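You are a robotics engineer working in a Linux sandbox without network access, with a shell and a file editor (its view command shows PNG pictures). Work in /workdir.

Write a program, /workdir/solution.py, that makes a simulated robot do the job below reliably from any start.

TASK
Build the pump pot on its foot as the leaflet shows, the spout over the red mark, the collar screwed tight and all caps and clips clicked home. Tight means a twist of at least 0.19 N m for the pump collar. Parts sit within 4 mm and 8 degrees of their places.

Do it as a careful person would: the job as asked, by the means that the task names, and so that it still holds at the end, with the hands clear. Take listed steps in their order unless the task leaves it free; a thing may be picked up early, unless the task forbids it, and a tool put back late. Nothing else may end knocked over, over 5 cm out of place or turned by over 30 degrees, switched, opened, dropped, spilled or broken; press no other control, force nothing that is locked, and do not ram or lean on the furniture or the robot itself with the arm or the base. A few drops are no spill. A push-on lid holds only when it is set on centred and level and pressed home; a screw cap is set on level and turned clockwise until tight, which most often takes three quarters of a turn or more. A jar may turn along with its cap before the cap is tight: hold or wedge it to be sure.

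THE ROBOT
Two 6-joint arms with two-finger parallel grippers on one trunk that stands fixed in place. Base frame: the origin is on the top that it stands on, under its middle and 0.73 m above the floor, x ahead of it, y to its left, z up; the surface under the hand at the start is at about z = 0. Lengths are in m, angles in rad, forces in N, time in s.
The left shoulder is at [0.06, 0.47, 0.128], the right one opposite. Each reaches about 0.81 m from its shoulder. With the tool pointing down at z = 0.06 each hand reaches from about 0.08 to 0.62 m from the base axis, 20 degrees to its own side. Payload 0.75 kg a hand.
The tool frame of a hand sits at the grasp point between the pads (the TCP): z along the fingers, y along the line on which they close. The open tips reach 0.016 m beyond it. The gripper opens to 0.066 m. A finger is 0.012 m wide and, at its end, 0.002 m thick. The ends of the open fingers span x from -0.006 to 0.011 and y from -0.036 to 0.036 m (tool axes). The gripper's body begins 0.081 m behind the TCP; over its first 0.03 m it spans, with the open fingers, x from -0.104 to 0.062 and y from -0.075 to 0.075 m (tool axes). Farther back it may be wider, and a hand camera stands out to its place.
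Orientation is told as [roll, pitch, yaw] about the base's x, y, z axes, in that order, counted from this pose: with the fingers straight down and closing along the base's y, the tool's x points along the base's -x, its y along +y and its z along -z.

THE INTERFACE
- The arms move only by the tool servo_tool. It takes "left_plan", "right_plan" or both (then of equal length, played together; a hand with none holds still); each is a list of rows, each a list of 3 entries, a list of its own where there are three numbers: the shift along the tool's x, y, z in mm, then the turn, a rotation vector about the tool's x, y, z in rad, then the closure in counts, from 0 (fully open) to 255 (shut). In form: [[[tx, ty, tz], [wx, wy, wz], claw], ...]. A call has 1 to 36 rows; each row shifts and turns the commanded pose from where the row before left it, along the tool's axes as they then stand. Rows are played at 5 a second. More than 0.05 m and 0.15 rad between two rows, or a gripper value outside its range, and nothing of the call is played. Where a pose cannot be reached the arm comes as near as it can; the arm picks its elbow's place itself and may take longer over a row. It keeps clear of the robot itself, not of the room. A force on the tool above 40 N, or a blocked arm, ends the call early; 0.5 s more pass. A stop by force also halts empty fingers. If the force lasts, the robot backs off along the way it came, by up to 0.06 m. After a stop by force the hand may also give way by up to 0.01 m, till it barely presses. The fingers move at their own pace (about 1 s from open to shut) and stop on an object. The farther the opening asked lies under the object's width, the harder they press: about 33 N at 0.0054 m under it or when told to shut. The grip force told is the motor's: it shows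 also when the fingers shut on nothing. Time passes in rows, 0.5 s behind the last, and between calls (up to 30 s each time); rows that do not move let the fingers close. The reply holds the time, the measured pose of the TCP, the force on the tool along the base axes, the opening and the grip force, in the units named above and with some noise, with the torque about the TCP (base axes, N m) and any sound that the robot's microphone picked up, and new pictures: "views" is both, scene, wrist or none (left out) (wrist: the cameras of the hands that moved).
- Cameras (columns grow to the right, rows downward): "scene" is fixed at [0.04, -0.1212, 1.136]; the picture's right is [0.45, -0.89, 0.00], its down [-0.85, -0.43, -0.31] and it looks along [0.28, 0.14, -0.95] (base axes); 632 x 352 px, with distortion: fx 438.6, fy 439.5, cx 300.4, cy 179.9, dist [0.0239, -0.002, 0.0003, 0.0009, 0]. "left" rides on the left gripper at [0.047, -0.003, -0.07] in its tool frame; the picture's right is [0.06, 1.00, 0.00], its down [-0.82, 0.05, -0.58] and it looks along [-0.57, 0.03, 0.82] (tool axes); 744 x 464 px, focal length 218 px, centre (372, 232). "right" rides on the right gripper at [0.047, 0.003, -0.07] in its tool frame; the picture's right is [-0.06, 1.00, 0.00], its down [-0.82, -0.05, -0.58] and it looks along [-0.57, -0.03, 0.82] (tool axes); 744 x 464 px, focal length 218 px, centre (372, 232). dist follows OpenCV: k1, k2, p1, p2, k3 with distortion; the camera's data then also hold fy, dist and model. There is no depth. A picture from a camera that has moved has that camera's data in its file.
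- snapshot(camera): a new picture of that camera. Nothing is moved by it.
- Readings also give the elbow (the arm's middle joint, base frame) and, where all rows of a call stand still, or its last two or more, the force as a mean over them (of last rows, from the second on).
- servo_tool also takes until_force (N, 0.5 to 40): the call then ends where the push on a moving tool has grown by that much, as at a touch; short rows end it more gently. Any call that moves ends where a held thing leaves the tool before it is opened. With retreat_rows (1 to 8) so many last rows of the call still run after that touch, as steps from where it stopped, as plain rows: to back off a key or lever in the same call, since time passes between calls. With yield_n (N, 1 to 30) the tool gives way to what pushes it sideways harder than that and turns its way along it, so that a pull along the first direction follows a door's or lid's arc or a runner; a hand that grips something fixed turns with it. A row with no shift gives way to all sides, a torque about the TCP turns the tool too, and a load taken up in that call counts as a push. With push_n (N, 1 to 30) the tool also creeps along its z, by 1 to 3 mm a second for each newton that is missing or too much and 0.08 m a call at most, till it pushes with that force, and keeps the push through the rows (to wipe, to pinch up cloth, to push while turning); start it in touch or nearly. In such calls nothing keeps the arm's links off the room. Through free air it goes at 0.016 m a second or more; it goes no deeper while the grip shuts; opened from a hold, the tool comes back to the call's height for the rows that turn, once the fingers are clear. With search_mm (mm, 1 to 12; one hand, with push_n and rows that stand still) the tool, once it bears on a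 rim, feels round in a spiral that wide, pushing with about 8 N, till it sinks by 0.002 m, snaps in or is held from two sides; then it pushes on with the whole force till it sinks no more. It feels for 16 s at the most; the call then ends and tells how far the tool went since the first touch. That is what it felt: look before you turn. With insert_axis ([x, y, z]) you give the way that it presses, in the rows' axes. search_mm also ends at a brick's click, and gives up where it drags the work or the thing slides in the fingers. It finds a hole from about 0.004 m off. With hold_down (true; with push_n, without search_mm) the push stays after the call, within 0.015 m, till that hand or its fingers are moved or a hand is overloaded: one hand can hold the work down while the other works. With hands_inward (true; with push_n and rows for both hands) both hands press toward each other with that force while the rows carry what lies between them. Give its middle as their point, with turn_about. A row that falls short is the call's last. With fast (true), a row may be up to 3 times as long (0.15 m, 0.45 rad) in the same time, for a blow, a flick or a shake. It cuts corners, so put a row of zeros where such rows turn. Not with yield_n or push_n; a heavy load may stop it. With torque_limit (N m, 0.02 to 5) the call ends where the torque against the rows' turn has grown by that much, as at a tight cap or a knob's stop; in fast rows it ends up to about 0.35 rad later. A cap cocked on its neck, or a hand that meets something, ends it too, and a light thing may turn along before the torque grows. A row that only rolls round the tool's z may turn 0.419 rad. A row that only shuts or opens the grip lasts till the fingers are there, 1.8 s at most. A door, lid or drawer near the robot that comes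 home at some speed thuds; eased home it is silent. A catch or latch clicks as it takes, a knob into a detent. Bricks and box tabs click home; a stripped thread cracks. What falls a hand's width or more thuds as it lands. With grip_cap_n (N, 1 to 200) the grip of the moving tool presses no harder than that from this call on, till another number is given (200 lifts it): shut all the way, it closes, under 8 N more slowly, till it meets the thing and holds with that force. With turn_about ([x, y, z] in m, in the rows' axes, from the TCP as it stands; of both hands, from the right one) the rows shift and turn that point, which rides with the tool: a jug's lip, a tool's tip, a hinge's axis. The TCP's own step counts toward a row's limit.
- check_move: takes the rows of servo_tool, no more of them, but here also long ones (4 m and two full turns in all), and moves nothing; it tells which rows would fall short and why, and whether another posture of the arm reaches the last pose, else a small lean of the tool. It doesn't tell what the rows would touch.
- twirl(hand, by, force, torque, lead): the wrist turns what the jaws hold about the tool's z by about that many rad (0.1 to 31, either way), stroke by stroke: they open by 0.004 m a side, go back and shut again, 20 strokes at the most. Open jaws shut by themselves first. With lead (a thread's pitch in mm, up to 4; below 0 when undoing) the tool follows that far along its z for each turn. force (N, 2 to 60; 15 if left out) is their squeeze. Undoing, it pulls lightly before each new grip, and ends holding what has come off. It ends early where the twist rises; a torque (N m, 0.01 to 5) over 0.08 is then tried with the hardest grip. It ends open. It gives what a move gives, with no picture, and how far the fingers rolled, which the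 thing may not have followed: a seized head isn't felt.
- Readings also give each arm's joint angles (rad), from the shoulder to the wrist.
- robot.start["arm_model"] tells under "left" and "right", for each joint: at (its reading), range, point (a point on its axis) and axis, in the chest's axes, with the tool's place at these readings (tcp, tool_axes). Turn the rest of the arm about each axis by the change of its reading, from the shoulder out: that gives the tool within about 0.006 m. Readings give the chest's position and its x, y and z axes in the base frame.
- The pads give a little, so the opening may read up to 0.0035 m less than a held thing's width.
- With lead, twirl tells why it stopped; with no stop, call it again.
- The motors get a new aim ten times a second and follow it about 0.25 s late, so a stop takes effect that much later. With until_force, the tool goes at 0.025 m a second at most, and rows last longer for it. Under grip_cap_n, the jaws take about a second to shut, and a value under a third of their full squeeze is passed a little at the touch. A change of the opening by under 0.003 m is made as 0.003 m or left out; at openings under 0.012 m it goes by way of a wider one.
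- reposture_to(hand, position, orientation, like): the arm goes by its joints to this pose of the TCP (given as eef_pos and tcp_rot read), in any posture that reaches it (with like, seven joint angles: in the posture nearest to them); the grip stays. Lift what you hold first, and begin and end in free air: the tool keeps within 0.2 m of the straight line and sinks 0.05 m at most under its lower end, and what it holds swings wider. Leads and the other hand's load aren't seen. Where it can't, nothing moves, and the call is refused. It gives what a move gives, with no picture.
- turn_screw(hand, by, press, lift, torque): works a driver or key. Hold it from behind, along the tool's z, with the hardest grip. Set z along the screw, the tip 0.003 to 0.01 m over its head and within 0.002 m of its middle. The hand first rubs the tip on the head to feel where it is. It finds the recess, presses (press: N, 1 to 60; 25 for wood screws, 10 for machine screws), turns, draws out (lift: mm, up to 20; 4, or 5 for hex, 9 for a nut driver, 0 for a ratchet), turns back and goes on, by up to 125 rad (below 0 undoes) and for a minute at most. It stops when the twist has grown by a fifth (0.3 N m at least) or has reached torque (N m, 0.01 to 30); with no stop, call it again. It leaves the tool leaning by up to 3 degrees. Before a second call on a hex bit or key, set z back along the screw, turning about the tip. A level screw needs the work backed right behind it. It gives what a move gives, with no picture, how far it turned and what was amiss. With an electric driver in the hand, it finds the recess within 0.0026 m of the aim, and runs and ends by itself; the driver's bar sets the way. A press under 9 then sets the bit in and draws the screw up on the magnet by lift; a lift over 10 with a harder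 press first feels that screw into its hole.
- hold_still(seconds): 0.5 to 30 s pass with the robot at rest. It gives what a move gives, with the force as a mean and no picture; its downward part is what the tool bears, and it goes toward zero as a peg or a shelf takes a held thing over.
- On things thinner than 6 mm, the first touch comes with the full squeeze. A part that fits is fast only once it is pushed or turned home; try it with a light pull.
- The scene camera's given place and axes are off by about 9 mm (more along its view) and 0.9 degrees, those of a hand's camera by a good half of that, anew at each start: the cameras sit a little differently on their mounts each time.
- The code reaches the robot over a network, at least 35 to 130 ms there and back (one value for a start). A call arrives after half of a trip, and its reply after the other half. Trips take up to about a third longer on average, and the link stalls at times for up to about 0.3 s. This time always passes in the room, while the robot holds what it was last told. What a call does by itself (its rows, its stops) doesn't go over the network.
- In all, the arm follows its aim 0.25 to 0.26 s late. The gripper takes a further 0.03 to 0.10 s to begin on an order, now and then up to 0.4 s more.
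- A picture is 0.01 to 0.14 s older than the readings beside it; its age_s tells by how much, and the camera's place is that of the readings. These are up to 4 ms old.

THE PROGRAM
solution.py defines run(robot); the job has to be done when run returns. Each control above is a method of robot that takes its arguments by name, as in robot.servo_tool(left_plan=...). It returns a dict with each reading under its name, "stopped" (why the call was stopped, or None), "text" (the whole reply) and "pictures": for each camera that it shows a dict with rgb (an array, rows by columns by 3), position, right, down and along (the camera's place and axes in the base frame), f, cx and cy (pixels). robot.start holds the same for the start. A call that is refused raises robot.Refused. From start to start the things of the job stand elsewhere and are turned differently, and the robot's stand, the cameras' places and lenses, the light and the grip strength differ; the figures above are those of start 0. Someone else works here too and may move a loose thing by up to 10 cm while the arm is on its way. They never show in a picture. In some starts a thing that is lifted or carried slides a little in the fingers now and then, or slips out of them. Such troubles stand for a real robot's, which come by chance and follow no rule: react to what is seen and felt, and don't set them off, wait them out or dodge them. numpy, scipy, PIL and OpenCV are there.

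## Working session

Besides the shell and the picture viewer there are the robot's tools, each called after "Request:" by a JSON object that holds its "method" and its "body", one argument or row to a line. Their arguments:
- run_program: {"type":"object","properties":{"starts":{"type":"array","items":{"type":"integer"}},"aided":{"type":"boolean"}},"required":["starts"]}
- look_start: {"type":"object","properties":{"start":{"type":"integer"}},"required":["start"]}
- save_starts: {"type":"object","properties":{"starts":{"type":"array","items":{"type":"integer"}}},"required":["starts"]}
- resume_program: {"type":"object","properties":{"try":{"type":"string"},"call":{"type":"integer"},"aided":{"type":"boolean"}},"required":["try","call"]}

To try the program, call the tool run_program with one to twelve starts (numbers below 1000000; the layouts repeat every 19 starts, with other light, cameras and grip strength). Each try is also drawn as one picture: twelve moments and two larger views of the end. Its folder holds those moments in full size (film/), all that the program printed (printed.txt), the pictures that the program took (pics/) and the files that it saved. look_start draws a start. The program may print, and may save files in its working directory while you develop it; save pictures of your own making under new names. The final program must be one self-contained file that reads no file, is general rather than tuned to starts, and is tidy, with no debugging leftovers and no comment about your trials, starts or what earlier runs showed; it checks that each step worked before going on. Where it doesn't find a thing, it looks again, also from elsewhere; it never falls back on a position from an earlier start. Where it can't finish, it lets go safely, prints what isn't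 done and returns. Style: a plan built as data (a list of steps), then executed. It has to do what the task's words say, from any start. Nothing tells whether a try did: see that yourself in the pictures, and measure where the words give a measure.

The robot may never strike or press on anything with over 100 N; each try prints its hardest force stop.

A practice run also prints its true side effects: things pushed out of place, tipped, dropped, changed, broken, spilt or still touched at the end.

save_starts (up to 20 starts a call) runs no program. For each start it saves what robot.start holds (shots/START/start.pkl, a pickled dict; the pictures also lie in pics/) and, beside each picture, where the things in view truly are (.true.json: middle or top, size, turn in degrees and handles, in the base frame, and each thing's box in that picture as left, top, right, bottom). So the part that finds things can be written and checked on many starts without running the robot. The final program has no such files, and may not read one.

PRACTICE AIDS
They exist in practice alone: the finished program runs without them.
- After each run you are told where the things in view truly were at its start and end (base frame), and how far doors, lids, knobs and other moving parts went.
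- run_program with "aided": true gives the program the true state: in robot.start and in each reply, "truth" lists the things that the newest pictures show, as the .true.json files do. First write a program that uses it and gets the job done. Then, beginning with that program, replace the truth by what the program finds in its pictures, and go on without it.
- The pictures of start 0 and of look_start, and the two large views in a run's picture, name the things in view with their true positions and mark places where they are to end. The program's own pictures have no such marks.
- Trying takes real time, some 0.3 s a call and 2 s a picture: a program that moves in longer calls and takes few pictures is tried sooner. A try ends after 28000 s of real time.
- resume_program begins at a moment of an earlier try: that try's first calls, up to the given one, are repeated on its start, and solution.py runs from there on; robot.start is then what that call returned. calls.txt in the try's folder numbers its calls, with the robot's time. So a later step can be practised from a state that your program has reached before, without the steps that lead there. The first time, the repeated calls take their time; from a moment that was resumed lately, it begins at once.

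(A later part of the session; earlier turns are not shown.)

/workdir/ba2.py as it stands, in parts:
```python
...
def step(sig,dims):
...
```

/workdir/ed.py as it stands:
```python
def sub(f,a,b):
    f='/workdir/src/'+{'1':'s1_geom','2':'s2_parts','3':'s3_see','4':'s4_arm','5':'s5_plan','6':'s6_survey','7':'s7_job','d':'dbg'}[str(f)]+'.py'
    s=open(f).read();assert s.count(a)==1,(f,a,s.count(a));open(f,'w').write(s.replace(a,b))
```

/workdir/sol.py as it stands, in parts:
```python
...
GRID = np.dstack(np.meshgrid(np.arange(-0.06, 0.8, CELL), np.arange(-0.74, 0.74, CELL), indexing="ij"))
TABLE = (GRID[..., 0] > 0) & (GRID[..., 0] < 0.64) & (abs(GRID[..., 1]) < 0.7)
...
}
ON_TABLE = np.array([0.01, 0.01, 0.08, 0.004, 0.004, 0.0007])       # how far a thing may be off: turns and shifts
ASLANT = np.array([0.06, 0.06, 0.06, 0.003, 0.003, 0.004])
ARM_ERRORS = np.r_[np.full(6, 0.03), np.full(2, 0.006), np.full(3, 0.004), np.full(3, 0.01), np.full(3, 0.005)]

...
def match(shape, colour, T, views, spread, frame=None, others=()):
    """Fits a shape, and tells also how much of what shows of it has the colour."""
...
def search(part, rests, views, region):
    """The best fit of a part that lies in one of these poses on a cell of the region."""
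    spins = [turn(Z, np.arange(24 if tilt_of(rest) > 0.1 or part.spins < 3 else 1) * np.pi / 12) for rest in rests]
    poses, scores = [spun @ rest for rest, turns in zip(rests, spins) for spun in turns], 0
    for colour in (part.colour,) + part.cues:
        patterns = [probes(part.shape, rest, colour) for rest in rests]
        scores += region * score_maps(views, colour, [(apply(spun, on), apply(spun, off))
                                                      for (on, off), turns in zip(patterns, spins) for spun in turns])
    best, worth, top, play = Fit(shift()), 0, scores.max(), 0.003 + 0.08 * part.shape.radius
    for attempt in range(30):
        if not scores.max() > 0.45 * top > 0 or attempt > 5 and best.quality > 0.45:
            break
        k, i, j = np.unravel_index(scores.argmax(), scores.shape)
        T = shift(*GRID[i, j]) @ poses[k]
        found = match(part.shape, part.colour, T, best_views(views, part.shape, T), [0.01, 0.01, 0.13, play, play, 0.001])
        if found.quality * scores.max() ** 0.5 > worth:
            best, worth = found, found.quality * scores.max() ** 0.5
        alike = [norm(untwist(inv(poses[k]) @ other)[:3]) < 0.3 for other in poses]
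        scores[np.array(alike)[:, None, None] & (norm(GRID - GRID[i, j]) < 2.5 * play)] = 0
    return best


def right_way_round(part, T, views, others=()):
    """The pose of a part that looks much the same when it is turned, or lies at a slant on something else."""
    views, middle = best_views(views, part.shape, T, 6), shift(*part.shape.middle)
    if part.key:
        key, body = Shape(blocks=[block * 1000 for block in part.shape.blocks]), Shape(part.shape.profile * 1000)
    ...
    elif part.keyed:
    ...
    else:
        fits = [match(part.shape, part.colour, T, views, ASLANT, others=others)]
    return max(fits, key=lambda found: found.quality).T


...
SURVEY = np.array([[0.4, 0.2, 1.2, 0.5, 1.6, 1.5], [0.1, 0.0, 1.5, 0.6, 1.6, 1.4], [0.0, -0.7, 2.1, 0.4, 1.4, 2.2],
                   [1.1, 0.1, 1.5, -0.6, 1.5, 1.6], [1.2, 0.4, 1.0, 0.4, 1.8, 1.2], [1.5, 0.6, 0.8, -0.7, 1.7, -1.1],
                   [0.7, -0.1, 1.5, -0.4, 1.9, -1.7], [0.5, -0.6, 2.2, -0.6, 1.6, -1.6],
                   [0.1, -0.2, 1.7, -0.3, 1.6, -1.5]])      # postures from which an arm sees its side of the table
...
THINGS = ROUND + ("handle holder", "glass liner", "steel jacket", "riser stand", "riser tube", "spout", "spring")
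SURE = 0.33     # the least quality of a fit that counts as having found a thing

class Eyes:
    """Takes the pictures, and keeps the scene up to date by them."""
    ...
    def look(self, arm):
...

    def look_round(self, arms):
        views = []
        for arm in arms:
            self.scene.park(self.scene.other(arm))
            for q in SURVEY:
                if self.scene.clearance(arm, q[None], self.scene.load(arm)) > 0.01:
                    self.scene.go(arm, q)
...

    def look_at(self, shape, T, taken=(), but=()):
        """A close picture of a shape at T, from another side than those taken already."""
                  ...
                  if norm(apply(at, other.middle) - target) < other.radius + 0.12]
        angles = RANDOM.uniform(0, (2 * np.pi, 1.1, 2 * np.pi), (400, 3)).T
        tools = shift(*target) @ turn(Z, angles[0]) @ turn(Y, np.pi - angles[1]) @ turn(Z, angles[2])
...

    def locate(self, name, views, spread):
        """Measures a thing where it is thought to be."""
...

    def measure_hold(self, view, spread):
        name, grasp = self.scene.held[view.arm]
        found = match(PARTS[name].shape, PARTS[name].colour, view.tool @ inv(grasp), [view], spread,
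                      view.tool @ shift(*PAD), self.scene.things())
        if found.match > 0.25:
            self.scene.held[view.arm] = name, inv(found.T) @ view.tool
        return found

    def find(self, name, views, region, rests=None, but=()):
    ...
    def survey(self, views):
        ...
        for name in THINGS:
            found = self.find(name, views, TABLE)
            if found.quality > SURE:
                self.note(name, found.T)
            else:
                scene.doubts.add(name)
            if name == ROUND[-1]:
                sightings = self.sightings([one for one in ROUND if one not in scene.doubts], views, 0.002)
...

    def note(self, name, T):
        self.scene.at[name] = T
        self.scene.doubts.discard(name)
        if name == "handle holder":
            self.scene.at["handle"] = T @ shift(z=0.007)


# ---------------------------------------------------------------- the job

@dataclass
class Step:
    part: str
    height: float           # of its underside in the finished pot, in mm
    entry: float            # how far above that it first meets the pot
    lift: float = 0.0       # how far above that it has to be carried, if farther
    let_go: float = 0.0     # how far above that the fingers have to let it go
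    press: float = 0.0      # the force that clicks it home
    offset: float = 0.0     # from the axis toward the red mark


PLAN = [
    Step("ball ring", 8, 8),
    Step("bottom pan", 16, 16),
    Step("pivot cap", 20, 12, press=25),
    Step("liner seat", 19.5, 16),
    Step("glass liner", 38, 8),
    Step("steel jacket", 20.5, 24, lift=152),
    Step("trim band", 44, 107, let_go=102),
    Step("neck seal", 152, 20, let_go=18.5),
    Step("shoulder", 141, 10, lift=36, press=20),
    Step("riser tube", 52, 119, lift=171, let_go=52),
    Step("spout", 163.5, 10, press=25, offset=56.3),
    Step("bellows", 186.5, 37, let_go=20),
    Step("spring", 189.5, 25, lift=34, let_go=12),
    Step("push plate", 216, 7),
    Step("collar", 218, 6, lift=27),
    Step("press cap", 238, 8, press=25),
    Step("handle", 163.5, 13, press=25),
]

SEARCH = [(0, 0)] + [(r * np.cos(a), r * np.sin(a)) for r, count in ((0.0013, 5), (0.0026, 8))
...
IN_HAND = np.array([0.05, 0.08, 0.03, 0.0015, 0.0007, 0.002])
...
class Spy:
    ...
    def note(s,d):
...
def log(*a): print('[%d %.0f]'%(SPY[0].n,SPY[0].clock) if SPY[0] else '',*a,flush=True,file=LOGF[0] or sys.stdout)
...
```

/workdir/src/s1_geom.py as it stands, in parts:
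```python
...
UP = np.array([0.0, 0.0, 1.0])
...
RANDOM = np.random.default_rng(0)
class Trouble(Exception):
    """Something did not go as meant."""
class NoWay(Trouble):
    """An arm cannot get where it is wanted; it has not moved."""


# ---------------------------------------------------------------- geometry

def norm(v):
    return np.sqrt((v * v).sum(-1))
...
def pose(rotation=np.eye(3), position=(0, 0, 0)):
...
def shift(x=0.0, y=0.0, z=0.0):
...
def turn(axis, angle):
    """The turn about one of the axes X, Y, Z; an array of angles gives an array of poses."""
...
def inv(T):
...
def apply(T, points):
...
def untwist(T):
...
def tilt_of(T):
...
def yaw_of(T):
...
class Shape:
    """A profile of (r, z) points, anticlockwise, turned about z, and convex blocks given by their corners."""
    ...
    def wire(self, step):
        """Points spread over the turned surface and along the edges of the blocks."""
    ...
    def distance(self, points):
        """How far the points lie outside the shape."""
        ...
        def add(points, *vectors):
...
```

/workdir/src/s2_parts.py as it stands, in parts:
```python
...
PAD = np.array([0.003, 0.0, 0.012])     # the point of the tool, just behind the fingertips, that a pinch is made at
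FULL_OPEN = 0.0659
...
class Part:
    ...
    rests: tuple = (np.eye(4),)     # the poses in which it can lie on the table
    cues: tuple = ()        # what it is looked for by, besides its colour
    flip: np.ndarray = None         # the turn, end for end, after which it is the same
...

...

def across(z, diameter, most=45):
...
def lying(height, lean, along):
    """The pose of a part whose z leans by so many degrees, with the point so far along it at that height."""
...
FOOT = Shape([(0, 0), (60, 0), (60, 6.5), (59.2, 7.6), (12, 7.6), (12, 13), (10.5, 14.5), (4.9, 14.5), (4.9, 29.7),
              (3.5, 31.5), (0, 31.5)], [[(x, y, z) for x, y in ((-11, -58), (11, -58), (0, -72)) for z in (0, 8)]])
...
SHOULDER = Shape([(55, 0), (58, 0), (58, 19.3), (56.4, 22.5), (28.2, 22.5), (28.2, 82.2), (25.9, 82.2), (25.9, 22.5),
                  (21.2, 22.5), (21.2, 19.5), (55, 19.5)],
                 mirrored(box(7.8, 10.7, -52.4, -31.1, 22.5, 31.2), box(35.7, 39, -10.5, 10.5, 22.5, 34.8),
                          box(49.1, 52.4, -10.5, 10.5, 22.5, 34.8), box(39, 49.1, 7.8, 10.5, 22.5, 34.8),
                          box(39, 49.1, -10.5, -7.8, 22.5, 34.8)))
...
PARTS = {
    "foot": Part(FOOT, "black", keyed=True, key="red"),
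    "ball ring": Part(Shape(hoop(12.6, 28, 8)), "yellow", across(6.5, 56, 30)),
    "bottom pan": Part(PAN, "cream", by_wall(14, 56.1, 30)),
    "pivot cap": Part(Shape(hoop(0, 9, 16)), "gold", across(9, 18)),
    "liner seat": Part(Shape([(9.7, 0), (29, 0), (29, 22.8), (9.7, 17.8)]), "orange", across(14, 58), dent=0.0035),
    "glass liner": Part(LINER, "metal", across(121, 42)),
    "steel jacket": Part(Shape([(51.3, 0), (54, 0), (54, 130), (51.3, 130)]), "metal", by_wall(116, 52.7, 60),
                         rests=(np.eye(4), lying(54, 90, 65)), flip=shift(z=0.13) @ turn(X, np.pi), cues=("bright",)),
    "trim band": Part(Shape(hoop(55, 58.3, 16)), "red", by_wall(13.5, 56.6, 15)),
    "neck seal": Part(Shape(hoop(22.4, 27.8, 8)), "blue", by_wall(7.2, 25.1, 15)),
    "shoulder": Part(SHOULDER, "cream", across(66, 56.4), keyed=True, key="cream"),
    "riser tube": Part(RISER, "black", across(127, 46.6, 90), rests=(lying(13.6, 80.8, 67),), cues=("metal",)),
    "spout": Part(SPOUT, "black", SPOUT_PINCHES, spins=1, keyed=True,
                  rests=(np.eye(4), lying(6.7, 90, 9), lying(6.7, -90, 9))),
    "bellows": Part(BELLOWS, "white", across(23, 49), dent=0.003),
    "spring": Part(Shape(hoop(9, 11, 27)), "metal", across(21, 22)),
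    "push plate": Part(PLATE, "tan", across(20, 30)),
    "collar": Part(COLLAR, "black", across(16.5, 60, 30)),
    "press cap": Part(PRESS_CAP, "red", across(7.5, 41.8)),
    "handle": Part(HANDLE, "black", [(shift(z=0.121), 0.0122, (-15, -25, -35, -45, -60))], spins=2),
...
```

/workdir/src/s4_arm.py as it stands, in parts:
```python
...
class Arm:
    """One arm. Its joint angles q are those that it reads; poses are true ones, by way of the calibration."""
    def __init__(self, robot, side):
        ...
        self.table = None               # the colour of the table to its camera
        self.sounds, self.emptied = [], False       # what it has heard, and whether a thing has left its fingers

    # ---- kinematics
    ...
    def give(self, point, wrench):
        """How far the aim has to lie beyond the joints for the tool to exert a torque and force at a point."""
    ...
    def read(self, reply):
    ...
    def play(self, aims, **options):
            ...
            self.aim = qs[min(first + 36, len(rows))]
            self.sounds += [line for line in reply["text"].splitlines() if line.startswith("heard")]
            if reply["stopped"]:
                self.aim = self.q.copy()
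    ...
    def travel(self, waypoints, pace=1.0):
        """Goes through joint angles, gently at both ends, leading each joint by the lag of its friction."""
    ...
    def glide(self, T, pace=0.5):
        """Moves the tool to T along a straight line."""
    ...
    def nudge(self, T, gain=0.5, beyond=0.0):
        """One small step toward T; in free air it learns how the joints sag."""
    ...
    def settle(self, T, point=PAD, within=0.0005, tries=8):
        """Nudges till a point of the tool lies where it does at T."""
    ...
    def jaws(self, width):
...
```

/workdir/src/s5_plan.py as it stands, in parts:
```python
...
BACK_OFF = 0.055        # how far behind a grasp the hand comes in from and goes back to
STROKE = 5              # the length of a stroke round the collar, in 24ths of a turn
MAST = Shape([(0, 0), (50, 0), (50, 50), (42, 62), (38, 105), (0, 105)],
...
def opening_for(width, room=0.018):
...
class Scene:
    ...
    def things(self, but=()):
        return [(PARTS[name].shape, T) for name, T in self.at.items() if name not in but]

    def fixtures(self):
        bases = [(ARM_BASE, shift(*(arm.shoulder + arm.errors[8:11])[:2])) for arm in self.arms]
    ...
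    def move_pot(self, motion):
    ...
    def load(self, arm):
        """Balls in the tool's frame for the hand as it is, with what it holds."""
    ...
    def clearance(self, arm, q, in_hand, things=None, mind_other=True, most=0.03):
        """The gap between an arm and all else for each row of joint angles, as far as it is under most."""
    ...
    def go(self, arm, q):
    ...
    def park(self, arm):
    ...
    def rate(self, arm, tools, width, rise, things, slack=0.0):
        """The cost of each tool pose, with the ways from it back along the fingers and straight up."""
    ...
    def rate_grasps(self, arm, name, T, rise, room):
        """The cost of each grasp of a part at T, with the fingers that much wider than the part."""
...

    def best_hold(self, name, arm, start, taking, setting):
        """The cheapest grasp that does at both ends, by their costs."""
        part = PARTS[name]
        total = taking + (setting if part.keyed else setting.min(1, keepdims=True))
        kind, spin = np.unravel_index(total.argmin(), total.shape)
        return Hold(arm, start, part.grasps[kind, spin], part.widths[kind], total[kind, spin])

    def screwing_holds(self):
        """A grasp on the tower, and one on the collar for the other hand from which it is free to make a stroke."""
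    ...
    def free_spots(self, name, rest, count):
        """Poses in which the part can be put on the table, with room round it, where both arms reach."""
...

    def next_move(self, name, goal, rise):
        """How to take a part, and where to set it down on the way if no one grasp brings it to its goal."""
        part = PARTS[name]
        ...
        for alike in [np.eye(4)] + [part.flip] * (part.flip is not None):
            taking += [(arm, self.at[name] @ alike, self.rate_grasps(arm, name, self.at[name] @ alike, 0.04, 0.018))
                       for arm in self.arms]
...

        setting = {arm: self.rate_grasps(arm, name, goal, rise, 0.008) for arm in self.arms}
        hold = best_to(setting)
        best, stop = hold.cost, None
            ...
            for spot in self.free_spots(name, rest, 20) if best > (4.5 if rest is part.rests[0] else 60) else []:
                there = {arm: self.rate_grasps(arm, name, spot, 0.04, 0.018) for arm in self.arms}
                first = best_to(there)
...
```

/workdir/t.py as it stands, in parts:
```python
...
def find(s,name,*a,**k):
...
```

```bash
cd /workdir && cat > src/s7_job.py <<'EOF'


# ---------------------------------------------------------------- the job

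@dataclass
class Step:
    action: str
    part: str = ""
    on: str = ""            # the part of the pot that it is centred by
    height: float = 0.0     # of its underside in the finished pot
    entry: float = 0.0      # how far above that it first meets the pot
    lift: float = 0.0       # how far above that it has to be carried, if farther
    let_go: float = 0.0     # how far above that the fingers have to let it go
    press: float = 0.0      # the most force that it is pressed with to click home
    offset: float = 0.0     # of its place, from the axis toward the red mark
    aside: float = 0.0      # how far from behind the pot it is brought in


PLAN = [
    Step("survey"),
    Step("fit", "ball ring", "foot", 0.008, entry=0.008),
    Step("fit", "bottom pan", "foot", 0.016, entry=0.016),
    Step("fit", "pivot cap", "bottom pan", 0.020, entry=0.012, press=25),
    Step("fit", "liner seat", "bottom pan", 0.020, entry=0.016),
    Step("fit", "glass liner", "bottom pan", 0.038, entry=0.008),
    Step("fit", "steel jacket", "bottom pan", 0.0205, entry=0.024, lift=0.152),
    Step("fit", "trim band", "steel jacket", 0.044, entry=0.107, let_go=0.102),
    Step("fit", "neck seal", "glass liner", 0.151, entry=0.021, let_go=0.0195),
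    Step("fit", "shoulder", "steel jacket", 0.141, entry=0.010, lift=0.036, press=30),
    Step("fit", "riser tube", "shoulder", 0.052, entry=0.119, lift=0.171, let_go=0.052),
    Step("fit", "spout", "shoulder", 0.1635, entry=0.010, press=27, offset=0.0563),
    Step("fit", "bellows", "shoulder", 0.186, entry=0.0375, let_go=0.0205),
    Step("fit", "spring", "shoulder", 0.1895, entry=0.025, lift=0.034, let_go=0.012),
    Step("fit", "push plate", "shoulder", 0.216, entry=0.007),
    Step("fit", "collar", "shoulder", 0.218, entry=0.006, lift=0.027),
    Step("screw", "collar", "shoulder", 0.212),
    Step("fit", "press cap", "collar", 0.236, entry=0.008, press=27),
    Step("fit", "handle", "shoulder", 0.1635, entry=0.013, press=27, aside=0.05),
    Step("align", "handle"),
]

ATTEMPTS = 5
PECKS = [(0, 0)] + [(r * np.cos(a), r * np.sin(a)) for r, count in ((0.0013, 5), (0.0026, 8))
                    for a in np.arange(count) * 2 * np.pi * 3 / count]      # where a part feels for its place
HOVER = 0.015           # how far over the pot a part is held for a look
THREAD = 0.003 / (2 * np.pi)
ON_POT = np.array([0.015, 0.015, 0.04, 0.0015, 0.0015, 0.001])
PERCHED = np.array([0.08, 0.08, 0.05, 0.002, 0.002, 0.008])
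MARK = Shape(blocks=[FOOT.blocks[0] * 1000])


class Job:
    def __init__(self, robot):
        self.scene = Scene([Arm(robot, side) for side in ("left", "right")])
        self.eyes = Eyes(self.scene)
        self.failures = 0       # in the step at hand

    # ---- taking and letting go

    def approach(self, name, hold, spread):
        """Brings the open fingers round a part, by a close look at it; gives the tool's pose there."""
        arm, scene, before = hold.arm, self.scene, self.scene.at[name]
        arm.jaws(opening_for(hold.width))
        scene.go(arm, arm.reach(before @ hold.grasp @ shift(z=-BACK_OFF)))
        found = self.eyes.locate(name, [self.eyes.look(arm)], spread)
        if found.quality < SURE / (1 + self.failures) or norm((found.T - before)[:3, 3]) > 0.008:
            scene.doubts.add(name)
            raise Trouble(f"the {name} is not where it was")
        scene.at[name] = found.T if PARTS[name].spins < 3 or PARTS[name].keyed else (
            found.T @ turn(Z, -yaw_of(inv(before) @ found.T)))
        T = scene.at[name] @ hold.grasp
        arm.glide(T @ shift(z=-0.022))
        arm.settle(T @ shift(z=-0.022), within=0.0015)
        arm.glide(T @ shift(z=-0.004), 0.25)
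        arm.nudge(T @ shift(z=-0.002))
        arm.settle(T, within=0.0008)
        return T

    def take(self, name, hold):
        arm, scene = hold.arm, self.scene
        scene.park(scene.other(arm))
        T = self.approach(name, hold, ON_TABLE)
        arm.jaws(hold.width - PARTS[name].dent)
        scene.held[arm], arm.emptied = (name, inv(scene.at.pop(name)) @ arm.tool()), False
        arm.glide(shift(z=RISE) @ T, 0.25)
        if self.eyes.measure_hold(self.eyes.look(arm)) < 0.7 * SURE / (1 + self.failures):
            arm.glide(T, 0.25)
            self.let_go(arm)
            scene.doubts.add(name)
            raise Trouble(f"the {name} did not come up with the hand")

    def let_go(self, arm):
        """Eases off, opens the fingers and draws them back."""
        arm.nudge(arm.tool(), 0)
        arm.jaws(opening_for(arm.width, 0.008))
        if arm in self.scene.held:
            name, grasp = self.scene.held.pop(arm)
            self.scene.at[name] = arm.tool() @ inv(grasp)
        arm.glide(arm.tool() @ shift(z=-BACK_OFF), 0.3)

    def lower(self, arm, goal, force, until, entry):
        """Brings the held part straight down toward its goal, pressing up to the force wherever it is held up.

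        It ends at a click, or at the height until; it gives the height over the goal that is left.
        """
        grasp = self.scene.held[arm][1]

        def height():
            return (arm.tool() @ inv(grasp) - goal)[2, 3]

        push, arm.clicked = 0.0, False
        for _ in range(60):
            before = height()
            if before < until + 0.0007 or push > force or arm.clicked:
                break
            wanted = max(before - 0.003, until - 0.0005)
            arm.nudge(shift(z=wanted) @ goal @ grasp, 0.35 * (wanted > entry),
                      arm.give(goal[:3, 3] + UP * before, [0, 0, 0, 0, 0, -push]))
            gained = before - height()
            push = push + 3 if gained < 0.0006 else max(push - 800 * gained, 0)
        return height()

    def put_down(self, arm, spots=()):
        """Sets the held part on the table: at one of the given spots if it can, else at a free one."""
        scene = self.scene
        name, grasp = scene.held[arm]
        for spot in [*spots, *(spot for rest in PARTS[name].rests for spot in scene.free_spots(name, rest, 25))]:
            with suppress(NoWay):
                spot = scene.turned_to_suit(arm, spot, RISE)
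                scene.go(arm, arm.reach(shift(z=RISE) @ spot @ grasp))
                break
        else:
            raise Trouble(f"there is no place to put the {name} down")
        self.eyes.measure_hold(self.eyes.look(arm))
        arm.glide(shift(z=0.008) @ spot @ scene.held[arm][1], 0.25)
        self.lower(arm, spot, 2, -0.006, 0.004)
        self.let_go(arm)
        scene.at[name] = shift(*(scene.at[name] - spot)[:2, 3]) @ spot
        found = self.eyes.locate(name, [self.eyes.look(arm)], ON_TABLE)
        if found.quality > SURE:
            scene.at[name] = found.T
        else:
            scene.doubts.add(name)

    # ---- building

    def place_of(self, step):
        at = self.scene.at
        yaw = yaw_of(at["shoulder" if step.on == "shoulder" else "foot"])
        return shift(*at[step.on][:2, 3], step.height) @ turn(Z, yaw) @ shift(y=-step.offset)

    def sight(self, arm, step, goal):
        """Measures the held part and the pot in one picture; gives the goal as it lies in that picture."""
        view, scene = self.eyes.look(arm), self.scene
        if self.eyes.measure_hold(view) < 0.3 * SURE / (1 + self.failures):
            self.put_down(arm)
            raise Trouble(f"the {step.part} is not to be seen in the hand")
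        before, found = self.place_of(step), self.eyes.locate(step.on, [view], ON_POT)
        if found.quality > 0.5 * SURE:
            scene.move_pot(shift(*(found.T - scene.at[step.on])[:2, 3]))
            scene.at[step.on] = scene.at[step.on] @ turn(Z, yaw_of(inv(scene.at[step.on]) @ found.T) * PARTS[step.on].keyed)
        elif found.count > 100 * (1 + self.failures):
            scene.doubts.add("foot")
            raise Trouble("the pot is not where it was")
        return self.place_of(step) @ inv(before) @ goal

    def insert(self, arm, step, goal):
        """Carries the held part over the pot, feels it into its place, and lets it go."""
        scene, entry = self.scene, step.entry - step.let_go
        top = max(step.lift, step.entry) - step.let_go + HOVER

        def tool(height, x=0.0, y=0.0):
            return shift(x, y, height) @ goal @ scene.held[arm][1]

        if norm((arm.tool() - tool(0))[:2, 3]) > 0.02:
            scene.go(arm, arm.reach(tool(top, *goal[:2, 1] * step.aside)))
            goal = self.sight(arm, step, goal)
            for height in [top] * (step.aside > 0 or step.lift > step.entry):
                arm.glide(tool(height), 0.3)
                arm.settle(tool(height), inv(scene.held[arm][1])[:3, 3], 0.001, 3)
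        for count, aside in enumerate(PECKS):
            if count % 5 == 1 or count == 0 and (step.aside or step.lift or self.failures):
                arm.glide(tool(entry + HOVER), 0.3)
                goal = self.sight(arm, step, goal)
            arm.glide(tool(entry + 0.008, *aside), 0.25)
            arm.settle(tool(entry + 0.005, *aside), inv(scene.held[arm][1])[:3, 3], 0.0007, 4)
            left = self.lower(arm, shift(*aside) @ goal, 5, 0.0 if step.let_go else -0.01, entry)
            entered = left < max(entry - 0.004, 0.003)
            if step.press and not arm.clicked and (entered or self.failures):
                self.lower(arm, shift(*aside) @ goal, step.press, -0.01, 1)
            if arm.clicked if step.press else entered:
                return self.let_go(arm)
        arm.glide(tool(top), 0.3)
        raise Trouble(f"the {step.part} does not go into its place")

    def check_home(self, step, arm):
        """Sees whether a part sits in its place, with pictures from other sides where one leaves a doubt."""
        scene, name, views = self.scene, step.part, [self.eyes.look(arm)]
        goal = self.place_of(step)
        while True:
            scene.at[name] = goal
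            home, perched = (self.eyes.locate(name, views, spread) for spread in (ON_POT, PERCHED))
            found = perched if perched.quality > 1.2 * home.quality else home
            seated = abs(found.T - goal)[:3, 3].max() < 0.0035 and tilt_of(found.T) < 0.1
            if seated and found.quality > SURE / len(views):
                scene.at[name] = pose(turn(Z, yaw_of(found.T))[:3, :3], np.r_[found.T[:2, 3], step.height])
                return
            if len(views) == 3:
                break
            views.append(self.eyes.look_at(PARTS[name].shape, goal, views, [name]))
        scene.at[name] = found.T
        if found.quality < SURE / 2:
            scene.doubts.add(name)
        raise Trouble(f"the {name} does not sit in its place")

    # ---- the steps

    def survey(self, _):
        self.eyes.survey(self.eyes.look_round(self.scene.arms))

    def fit(self, step):
        scene, name = self.scene, step.part
        rise = max(step.lift, step.entry) - step.let_go + HOVER
        for _ in range(6):
            goal, stop = shift(z=step.let_go) @ self.place_of(step), None
            if not scene.held:
                wanted = scene.lying_on(name) or name
                if wanted == name:
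                    hold, stop = scene.next_move(name, goal, rise)
                else:
                    hold, stop = scene.next_move(wanted)
                self.take(wanted, hold)
            (arm, (wanted, _)), = scene.held.items()
            if wanted == name and stop is None:
                with suppress(NoRoom):
                    self.insert(arm, step, scene.turned_to_suit(arm, goal, rise))
                    if step.press:
                        scene.at[name] = self.place_of(step)
                    else:
                        self.check_home(step, arm)
                    return scene.pot.append(name)
            self.put_down(arm, [] if stop is None else [stop])
        raise Trouble(f"no hand can bring the {name} to its place")

    def screw(self, step):
        """One hand holds the tower of the pot; the other turns the collar stroke by stroke till it is tight."""
        scene = self.scene
        holding, turning = scene.screwing_holds()
        helper, arm = holding.arm, turning.arm
        scene.park(arm)
        self.approach("shoulder", holding, ON_POT)
        helper.jaws(0)
        self.approach("collar", turning, ON_POT)
        collar, turned, twists, tight = scene.at["collar"], 0.0, [], False

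        def tool_at(angle):
            sunk = np.clip(THREAD * turned, 0, max(collar[2, 3] - step.height, 0))
            return shift(z=-sunk) @ collar @ turn(Z, -angle) @ turning.grasp

        while not tight and turned < 7 * np.pi:
            arm.jaws(0)
            angle, rise = 0.0, np.zeros(1)
            while angle < STROKE * np.pi / 12 and not tight:
                stride = 0.14 if rise[-1] < 0.14 else 0.035
                angle, turned = angle + stride, turned + stride
                arm.nudge(tool_at(angle), 0, arm.give(collar[:3, 3], [0, 0, 0, 0, 0, -3 - 2 * self.failures]))
                twists.append(-arm.torque @ arm.tool()[:3, 2])
                rise = np.array(twists) - min(np.percentile(twists, 30), 0.15)
                tight = len(rise) > 1 and rise[-2:].min() > 0.42 or len(rise) > 16 and rise[-16:].min() > 0.24
            arm.nudge(arm.tool(), 0)
            arm.jaws(FULL_OPEN)
            if not tight:
                arm.travel([arm.reach(tool_at(back)) for back in np.linspace(angle, 0, 7)[1:]])
                arm.settle(tool_at(0), within=0.0012, tries=3)
        log('screwed', turned, np.round(twists, 2).tolist())  # DEV
        self.let_go(arm)
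        self.let_go(helper)
        if not tight:
            raise Trouble("the collar does not get tight")
        self.check_home(step, arm)

    def align(self, step):
        """Turns the pot on its foot, by the handle, till the spout is over the red mark."""
        scene, eyes = self.scene, self.eyes
        for _ in range(4):
            views = []
            for shape, name in ((MARK, "foot"), (SHOULDER, "shoulder"), (MARK, "foot")):
                views.append(eyes.look_at(shape, scene.at[name], views, [name]))
            for name in ("foot", "shoulder"):
                found = eyes.locate(name, views, ON_POT * [1, 1, 3, 1, 1, 1])
                if found.quality < 0.5 * SURE:
                    scene.doubts.add("foot")
                    raise Trouble(f"the {name} is not to be seen")
                scene.at[name] = found.T
            error = yaw_of(inv(scene.at["shoulder"]) @ scene.at["foot"])
            log('align error', np.degrees(error))  # DEV
            if abs(error) < 0.03:
                return
            scene.at[step.part] = scene.at["shoulder"] @ shift(z=(scene.at[step.part] - scene.at["shoulder"])[2, 3])
            hold = min((scene.best_hold(step.part, arm, scene.at[step.part],
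                                        scene.rate_grasps(arm, step.part, scene.at[step.part], 0.0, 0.018))
                        for arm in scene.arms), key=lambda hold: hold.cost)
            scene.park(scene.other(hold.arm))
            self.approach(step.part, hold, ON_POT)
            hold.arm.jaws(0)
            axis = shift(*scene.at["shoulder"][:2, 3])
            swing = axis @ turn(Z, np.clip(error, -0.5, 0.5)) @ inv(axis)
            T = swing @ hold.arm.tool()
            hold.arm.glide(T, 0.2)
            hold.arm.settle(T, tries=3)
            self.let_go(hold.arm)
            for name in ("shoulder", "spout", step.part):
                scene.at[name] = swing @ scene.at[name]
        raise Trouble("the spout does not stay over the red mark")

    # ---- when something goes wrong

    def recover(self):
        """Takes the hands out of whatever they were in the midst of."""
        scene = self.scene
        for arm in scene.arms:
            if arm in scene.held and arm.emptied:
                name, grasp = scene.held.pop(arm)
                scene.at[name] = shift(*(arm.tool() @ inv(grasp))[:2, 3])
                scene.doubts.add(name)
            with suppress(Trouble):
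                if scene.clearance(arm, arm.q[None], scene.load(arm)) > 0.01:
                    continue
                if arm in scene.held:
                    arm.glide(shift(z=0.03) @ arm.tool(), 0.25)
                else:
                    self.let_go(arm)

    def carry_out(self, step):
        """Does a step, with new attempts after a trouble; tells whether it is done."""
        for self.failures in range(ATTEMPTS):
            try:
                for name in sorted(self.scene.doubts):
                    self.eyes.find_again(name)
                getattr(self, step.action)(step)
                return True
            except Trouble as trouble:
                print(f"{step.action} {step.part}: {trouble}")
                self.recover()
        return False

    def finish(self):
        """Puts down what a hand still holds, and takes the hands away."""
        for arm in self.scene.arms:
            with suppress(Trouble):
                if arm in self.scene.held:
                    self.put_down(arm)
                self.scene.park(arm)


def run(robot):
    job = Job(robot)
    left = list(PLAN)
    while left and job.carry_out(left[0]):
        left.pop(0)
    job.finish()
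    print("Not done: " + ", ".join(f"{step.action} {step.part}" for step in left) if left else "The pump pot is built.")
EOF
cat > e.py <<'EOF'
from ed import sub
sub(1,'''    """An arm cannot get where it is wanted; it has not moved."""
''','''    """An arm cannot get where it is wanted; it has not moved."""


class NoRoom(NoWay):
    """A hand has no room where it would have to let a part go."""
''')
sub(4,'''        self.sounds, self.emptied = [], False       # what it has heard, and whether a thing has left its fingers
''','''        self.clicked = self.emptied = False     # whether a click was heard, and whether a thing has left the fingers
''')
sub(4,'''            self.sounds += [line for line in reply["text"].splitlines() if line.startswith("heard")]
''','''            self.clicked |= any(line.startswith("heard") and ("snap" in line or "click" in line)
                                for line in reply["text"].splitlines())
''')
sub(5,'''STROKE = 5 ''','''RISE = 0.045            # how far a part is lifted straight up from the table
STROKE = 5 ''')
sub(5,'''if name not in but]

''','''if name not in but and name not in self.doubts]

''')
sub(5,'''    def best_hold(self, name, arm, start, taking, setting):
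        """The cheapest grasp that does at both ends, by their costs."""
        part = PARTS[name]
        total = taking + (setting if part.keyed else setting.min(1, keepdims=True))
''','''    def best_hold(self, name, arm, start, taking, setting=np.zeros((1, 1))):
        """The cheapest grasp that does at both ends, by their costs."""
        part = PARTS[name]
        total = taking + (setting if part.keyed else setting.min(1, keepdims=True))
''')
sub(5,'''    def screwing_holds(self):''','''    def turned_to_suit(self, arm, goal, rise):
        """The goal of the held part, turned about its axis as suits the arm best."""
        name, grasp = self.held[arm]
        part = PARTS[name]
        goals = goal @ turn(Z, np.arange(1 if part.keyed else part.spins) * 2 * np.pi / part.spins)
        costs = self.rate(arm, goals @ grasp, opening_for(arm.width, 0.006), rise, self.things(), 0.003)
        if not np.isfinite(costs.min()):
            raise NoRoom(f"the hand has no room to set the {name} down")
        moves = np.array([untwist(inv(arm.tool()) @ T) for T in goals @ grasp])
        return goals[(costs + 20 * norm(moves[:, :3]) * (norm((arm.tool() @ inv(grasp) - goal)[:2, 3]) < 0.02)).argmin()]

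    def lying_on(self, name):
        """The loose part, if any, that lies across this one."""
        shape = PARTS[name].shape
        for other, T in self.at.items():
            if other != name and other not in self.pot and PARTS[other].pinches and name not in self.pot:
                points = apply(T, PARTS[other].shape.wire(0.005))
                if T[:3, 2] @ UP < 0.9 and min(shape.distance(apply(inv(shift(z=z) @ self.at[name]), points)).min()
                                               for z in (0.005, 0.01, 0.02)) < 0:
                    return other
        return None

    def screwing_holds(self):''')
sub(5,'''    def next_move(self, name, goal, rise):
        """How to take a part, and where to set it down on the way if no one grasp brings it to its goal."""''','''    def next_move(self, name, goal=None, rise=0.0):
        """How to take a part, and where to set it down if it has no goal or no one grasp brings it there."""''')
sub(5,'''self.at[name] @ alike, 0.04, 0.018))''','''self.at[name] @ alike, RISE, 0.018))''')
sub(5,'''        setting = {arm: self.rate_grasps(arm, name, goal, rise, 0.008) for arm in self.arms}
''','''        setting = {arm: np.full((1, 1), np.inf) if goal is None else self.rate_grasps(arm, name, goal, rise, 0.008)
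                   for arm in self.arms}
''')
sub(5,'''name, spot, 0.04, 0.018)''','''name, spot, RISE, 0.018)''')
sub(6,'''    def measure_hold(self, view, spread):
        name, grasp = self.scene.held[view.arm]
        found = match(PARTS[name].shape, PARTS[name].colour, view.tool @ inv(grasp), [view], spread,
                      view.tool @ shift(*PAD), self.scene.things())
        if found.match > 0.25:
            self.scene.held[view.arm] = name, inv(found.T) @ view.tool
        return found
''','''    def measure_hold(self, view):
        """Measures how the part sits in the hand, which it may have slid in; gives the quality of the fit."""
        name, grasp = self.scene.held[view.arm]
        firm, slid = (match(PARTS[name].shape, PARTS[name].colour, view.tool @ inv(grasp), [view], spread,
                            view.tool @ shift(*PAD), self.scene.things()) for spread in (IN_HAND, SLID))
        found = slid if slid.quality > 1.15 * firm.quality else firm
        if found.match > 0.25:
            self.scene.held[view.arm] = name, inv(found.T) @ view.tool
        return found.quality
''')
sub(6,'''ARM_ERRORS = ''','''IN_HAND = np.array([0.03, 0.04, 0.02, 0.001, 0.0006, 0.001])
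SLID = np.array([0.06, 0.25, 0.05, 0.003, 0.0008, 0.004])
ARM_ERRORS = ''')
sub(6,'''0.004, 0.004, 0.0007])''','''0.004, 0.004, 0.0004])''')
sub(6,'''play, play, 0.001])
        if found''','''play, play, 0.0005])
        if found''')
sub(6,'''        fits = [match(part.shape, part.colour, T, views, ASLANT, others=others)]
''','''        fits = [match(part.shape, part.colour, T, views, spread, others=others) for spread in (ON_TABLE, ASLANT)]
        fits[1].match *= 0.88
''')
sub(6,'''    def look_round(self, arms):
        views = []
        for arm in arms:
            self.scene.park(self.scene.other(arm))
            for q in SURVEY:
''','''    def look_round(self, arms, stray=0.0):
        views = []
        for arm in arms:
            self.scene.park(self.scene.other(arm))
            for q in SURVEY + RANDOM.uniform(-stray, stray, SURVEY.shape):
''')
sub(6,'''    def look_at(self, shape, T, taken=(), but=()):''','''    def look_at(self, shape, T, taken=(), but=(), slant=1.1):''')
sub(6,'''(2 * np.pi, 1.1, 2 * np.pi)''','''(2 * np.pi, slant, 2 * np.pi)''')
sub(6,'''            found = self.find(name, views, TABLE)
            if found.quality > SURE:
                self.note(name, found.T)
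            else:
                scene.doubts.add(name)
''','''            found = self.find(name, views, TABLE)
            self.note(name, found.T)
            if found.quality < SURE:
                scene.doubts.add(name)
''')
sub(6,'''    def note(self, name, T):
        self.scene.at[name] = T
        self.scene.doubts.discard(name)
        if name == "handle holder":
            self.scene.at["handle"] = T @ shift(z=0.007)
''','''    def note(self, name, T):
        self.scene.at[name] = T
        self.scene.doubts.discard(name)
        if name == "handle holder" and "handle" not in self.scene.pot:
            self.note("handle", T @ shift(z=0.007))

    def find_again(self, name):
        """Looks for a thing round where it was, then over the whole table. The pot is known by its widest part."""
        scene, views = self.scene, []
        if name not in scene.doubts:
            return
        for arm in scene.held:
            scene.park(arm)
        if name in scene.pot:
            marker = [one for one in ("foot", "bottom pan", "trim band") if one in scene.pot][-1]
            along, rests = scene.pot, [shift(z=scene.at[marker][2, 3])]
        elif name == "handle" and norm((scene.at[name] - scene.at["handle holder"])[:3, 3]) < 0.015:
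            marker, along, rests = "handle holder", [name], None
        else:
            marker, along, rests = name, [], PARTS[name].rests + PARTS[name].fallen
        last = scene.at[marker]
        for reach in (0.14, np.inf):
            if reach < 1:
                for _ in range(3):
                    views.append(self.look_at(AREA, shift(*last[:2, 3]), views, along, 0.6))
            else:
                views += self.look_round([arm for arm in scene.arms if arm not in scene.held], 0.15)
            found = self.find(marker, views, TABLE & (norm(GRID - last[:2, 3]) < reach), rests, along)
            if found.quality > SURE:
                break
        else:
            raise Trouble(f"the {name} is nowhere to be seen")
        scene.doubts.discard(name)
        if name in scene.pot:
            scene.move_pot(shift(*(found.T - last)[:2, 3]))
            for one in {"foot", "shoulder"} & set(scene.pot):
                scene.at[one] = right_way_round(PARTS[one], scene.at[one], views, scene.things([one]))
        else:
            self.note(marker, found.T)
''')
sub(6,'''SURE = 0.33 ''','''AREA = Shape([(0, 0), (110, 0), (110, 100), (0, 100)])      # where a thing is looked for that has been moved
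SURE = 0.33 ''')
sub(2,'''    cues: tuple = () ''','''    fallen: tuple = ()      # those in which it may lie besides, after a fall
    cues: tuple = () ''')
sub(2,'''across(9, 18)),''','''across(9, 18), fallen=(lying(9, 90, 8),)),''')
sub(2,'''across(121, 42)),''','''across(121, 42), fallen=(lying(43.8, 90, 60),)),''')
sub(2,'''across(23, 49), dent=0.003),''','''across(23, 49), dent=0.003, fallen=(lying(24.5, 90, 14),)),''')
sub(2,'''across(21, 22)),''','''across(21, 22), fallen=(lying(11, 90, 13.5),),
                   flip=shift(z=0.027) @ turn(X, np.pi)),''')
EOF
python e.py && cat src/s[0-9]*.py > /tmp/x.py && python -c "import ast;ast.parse(open('/tmp/x.py').read())"
```

```text
(no output)
```

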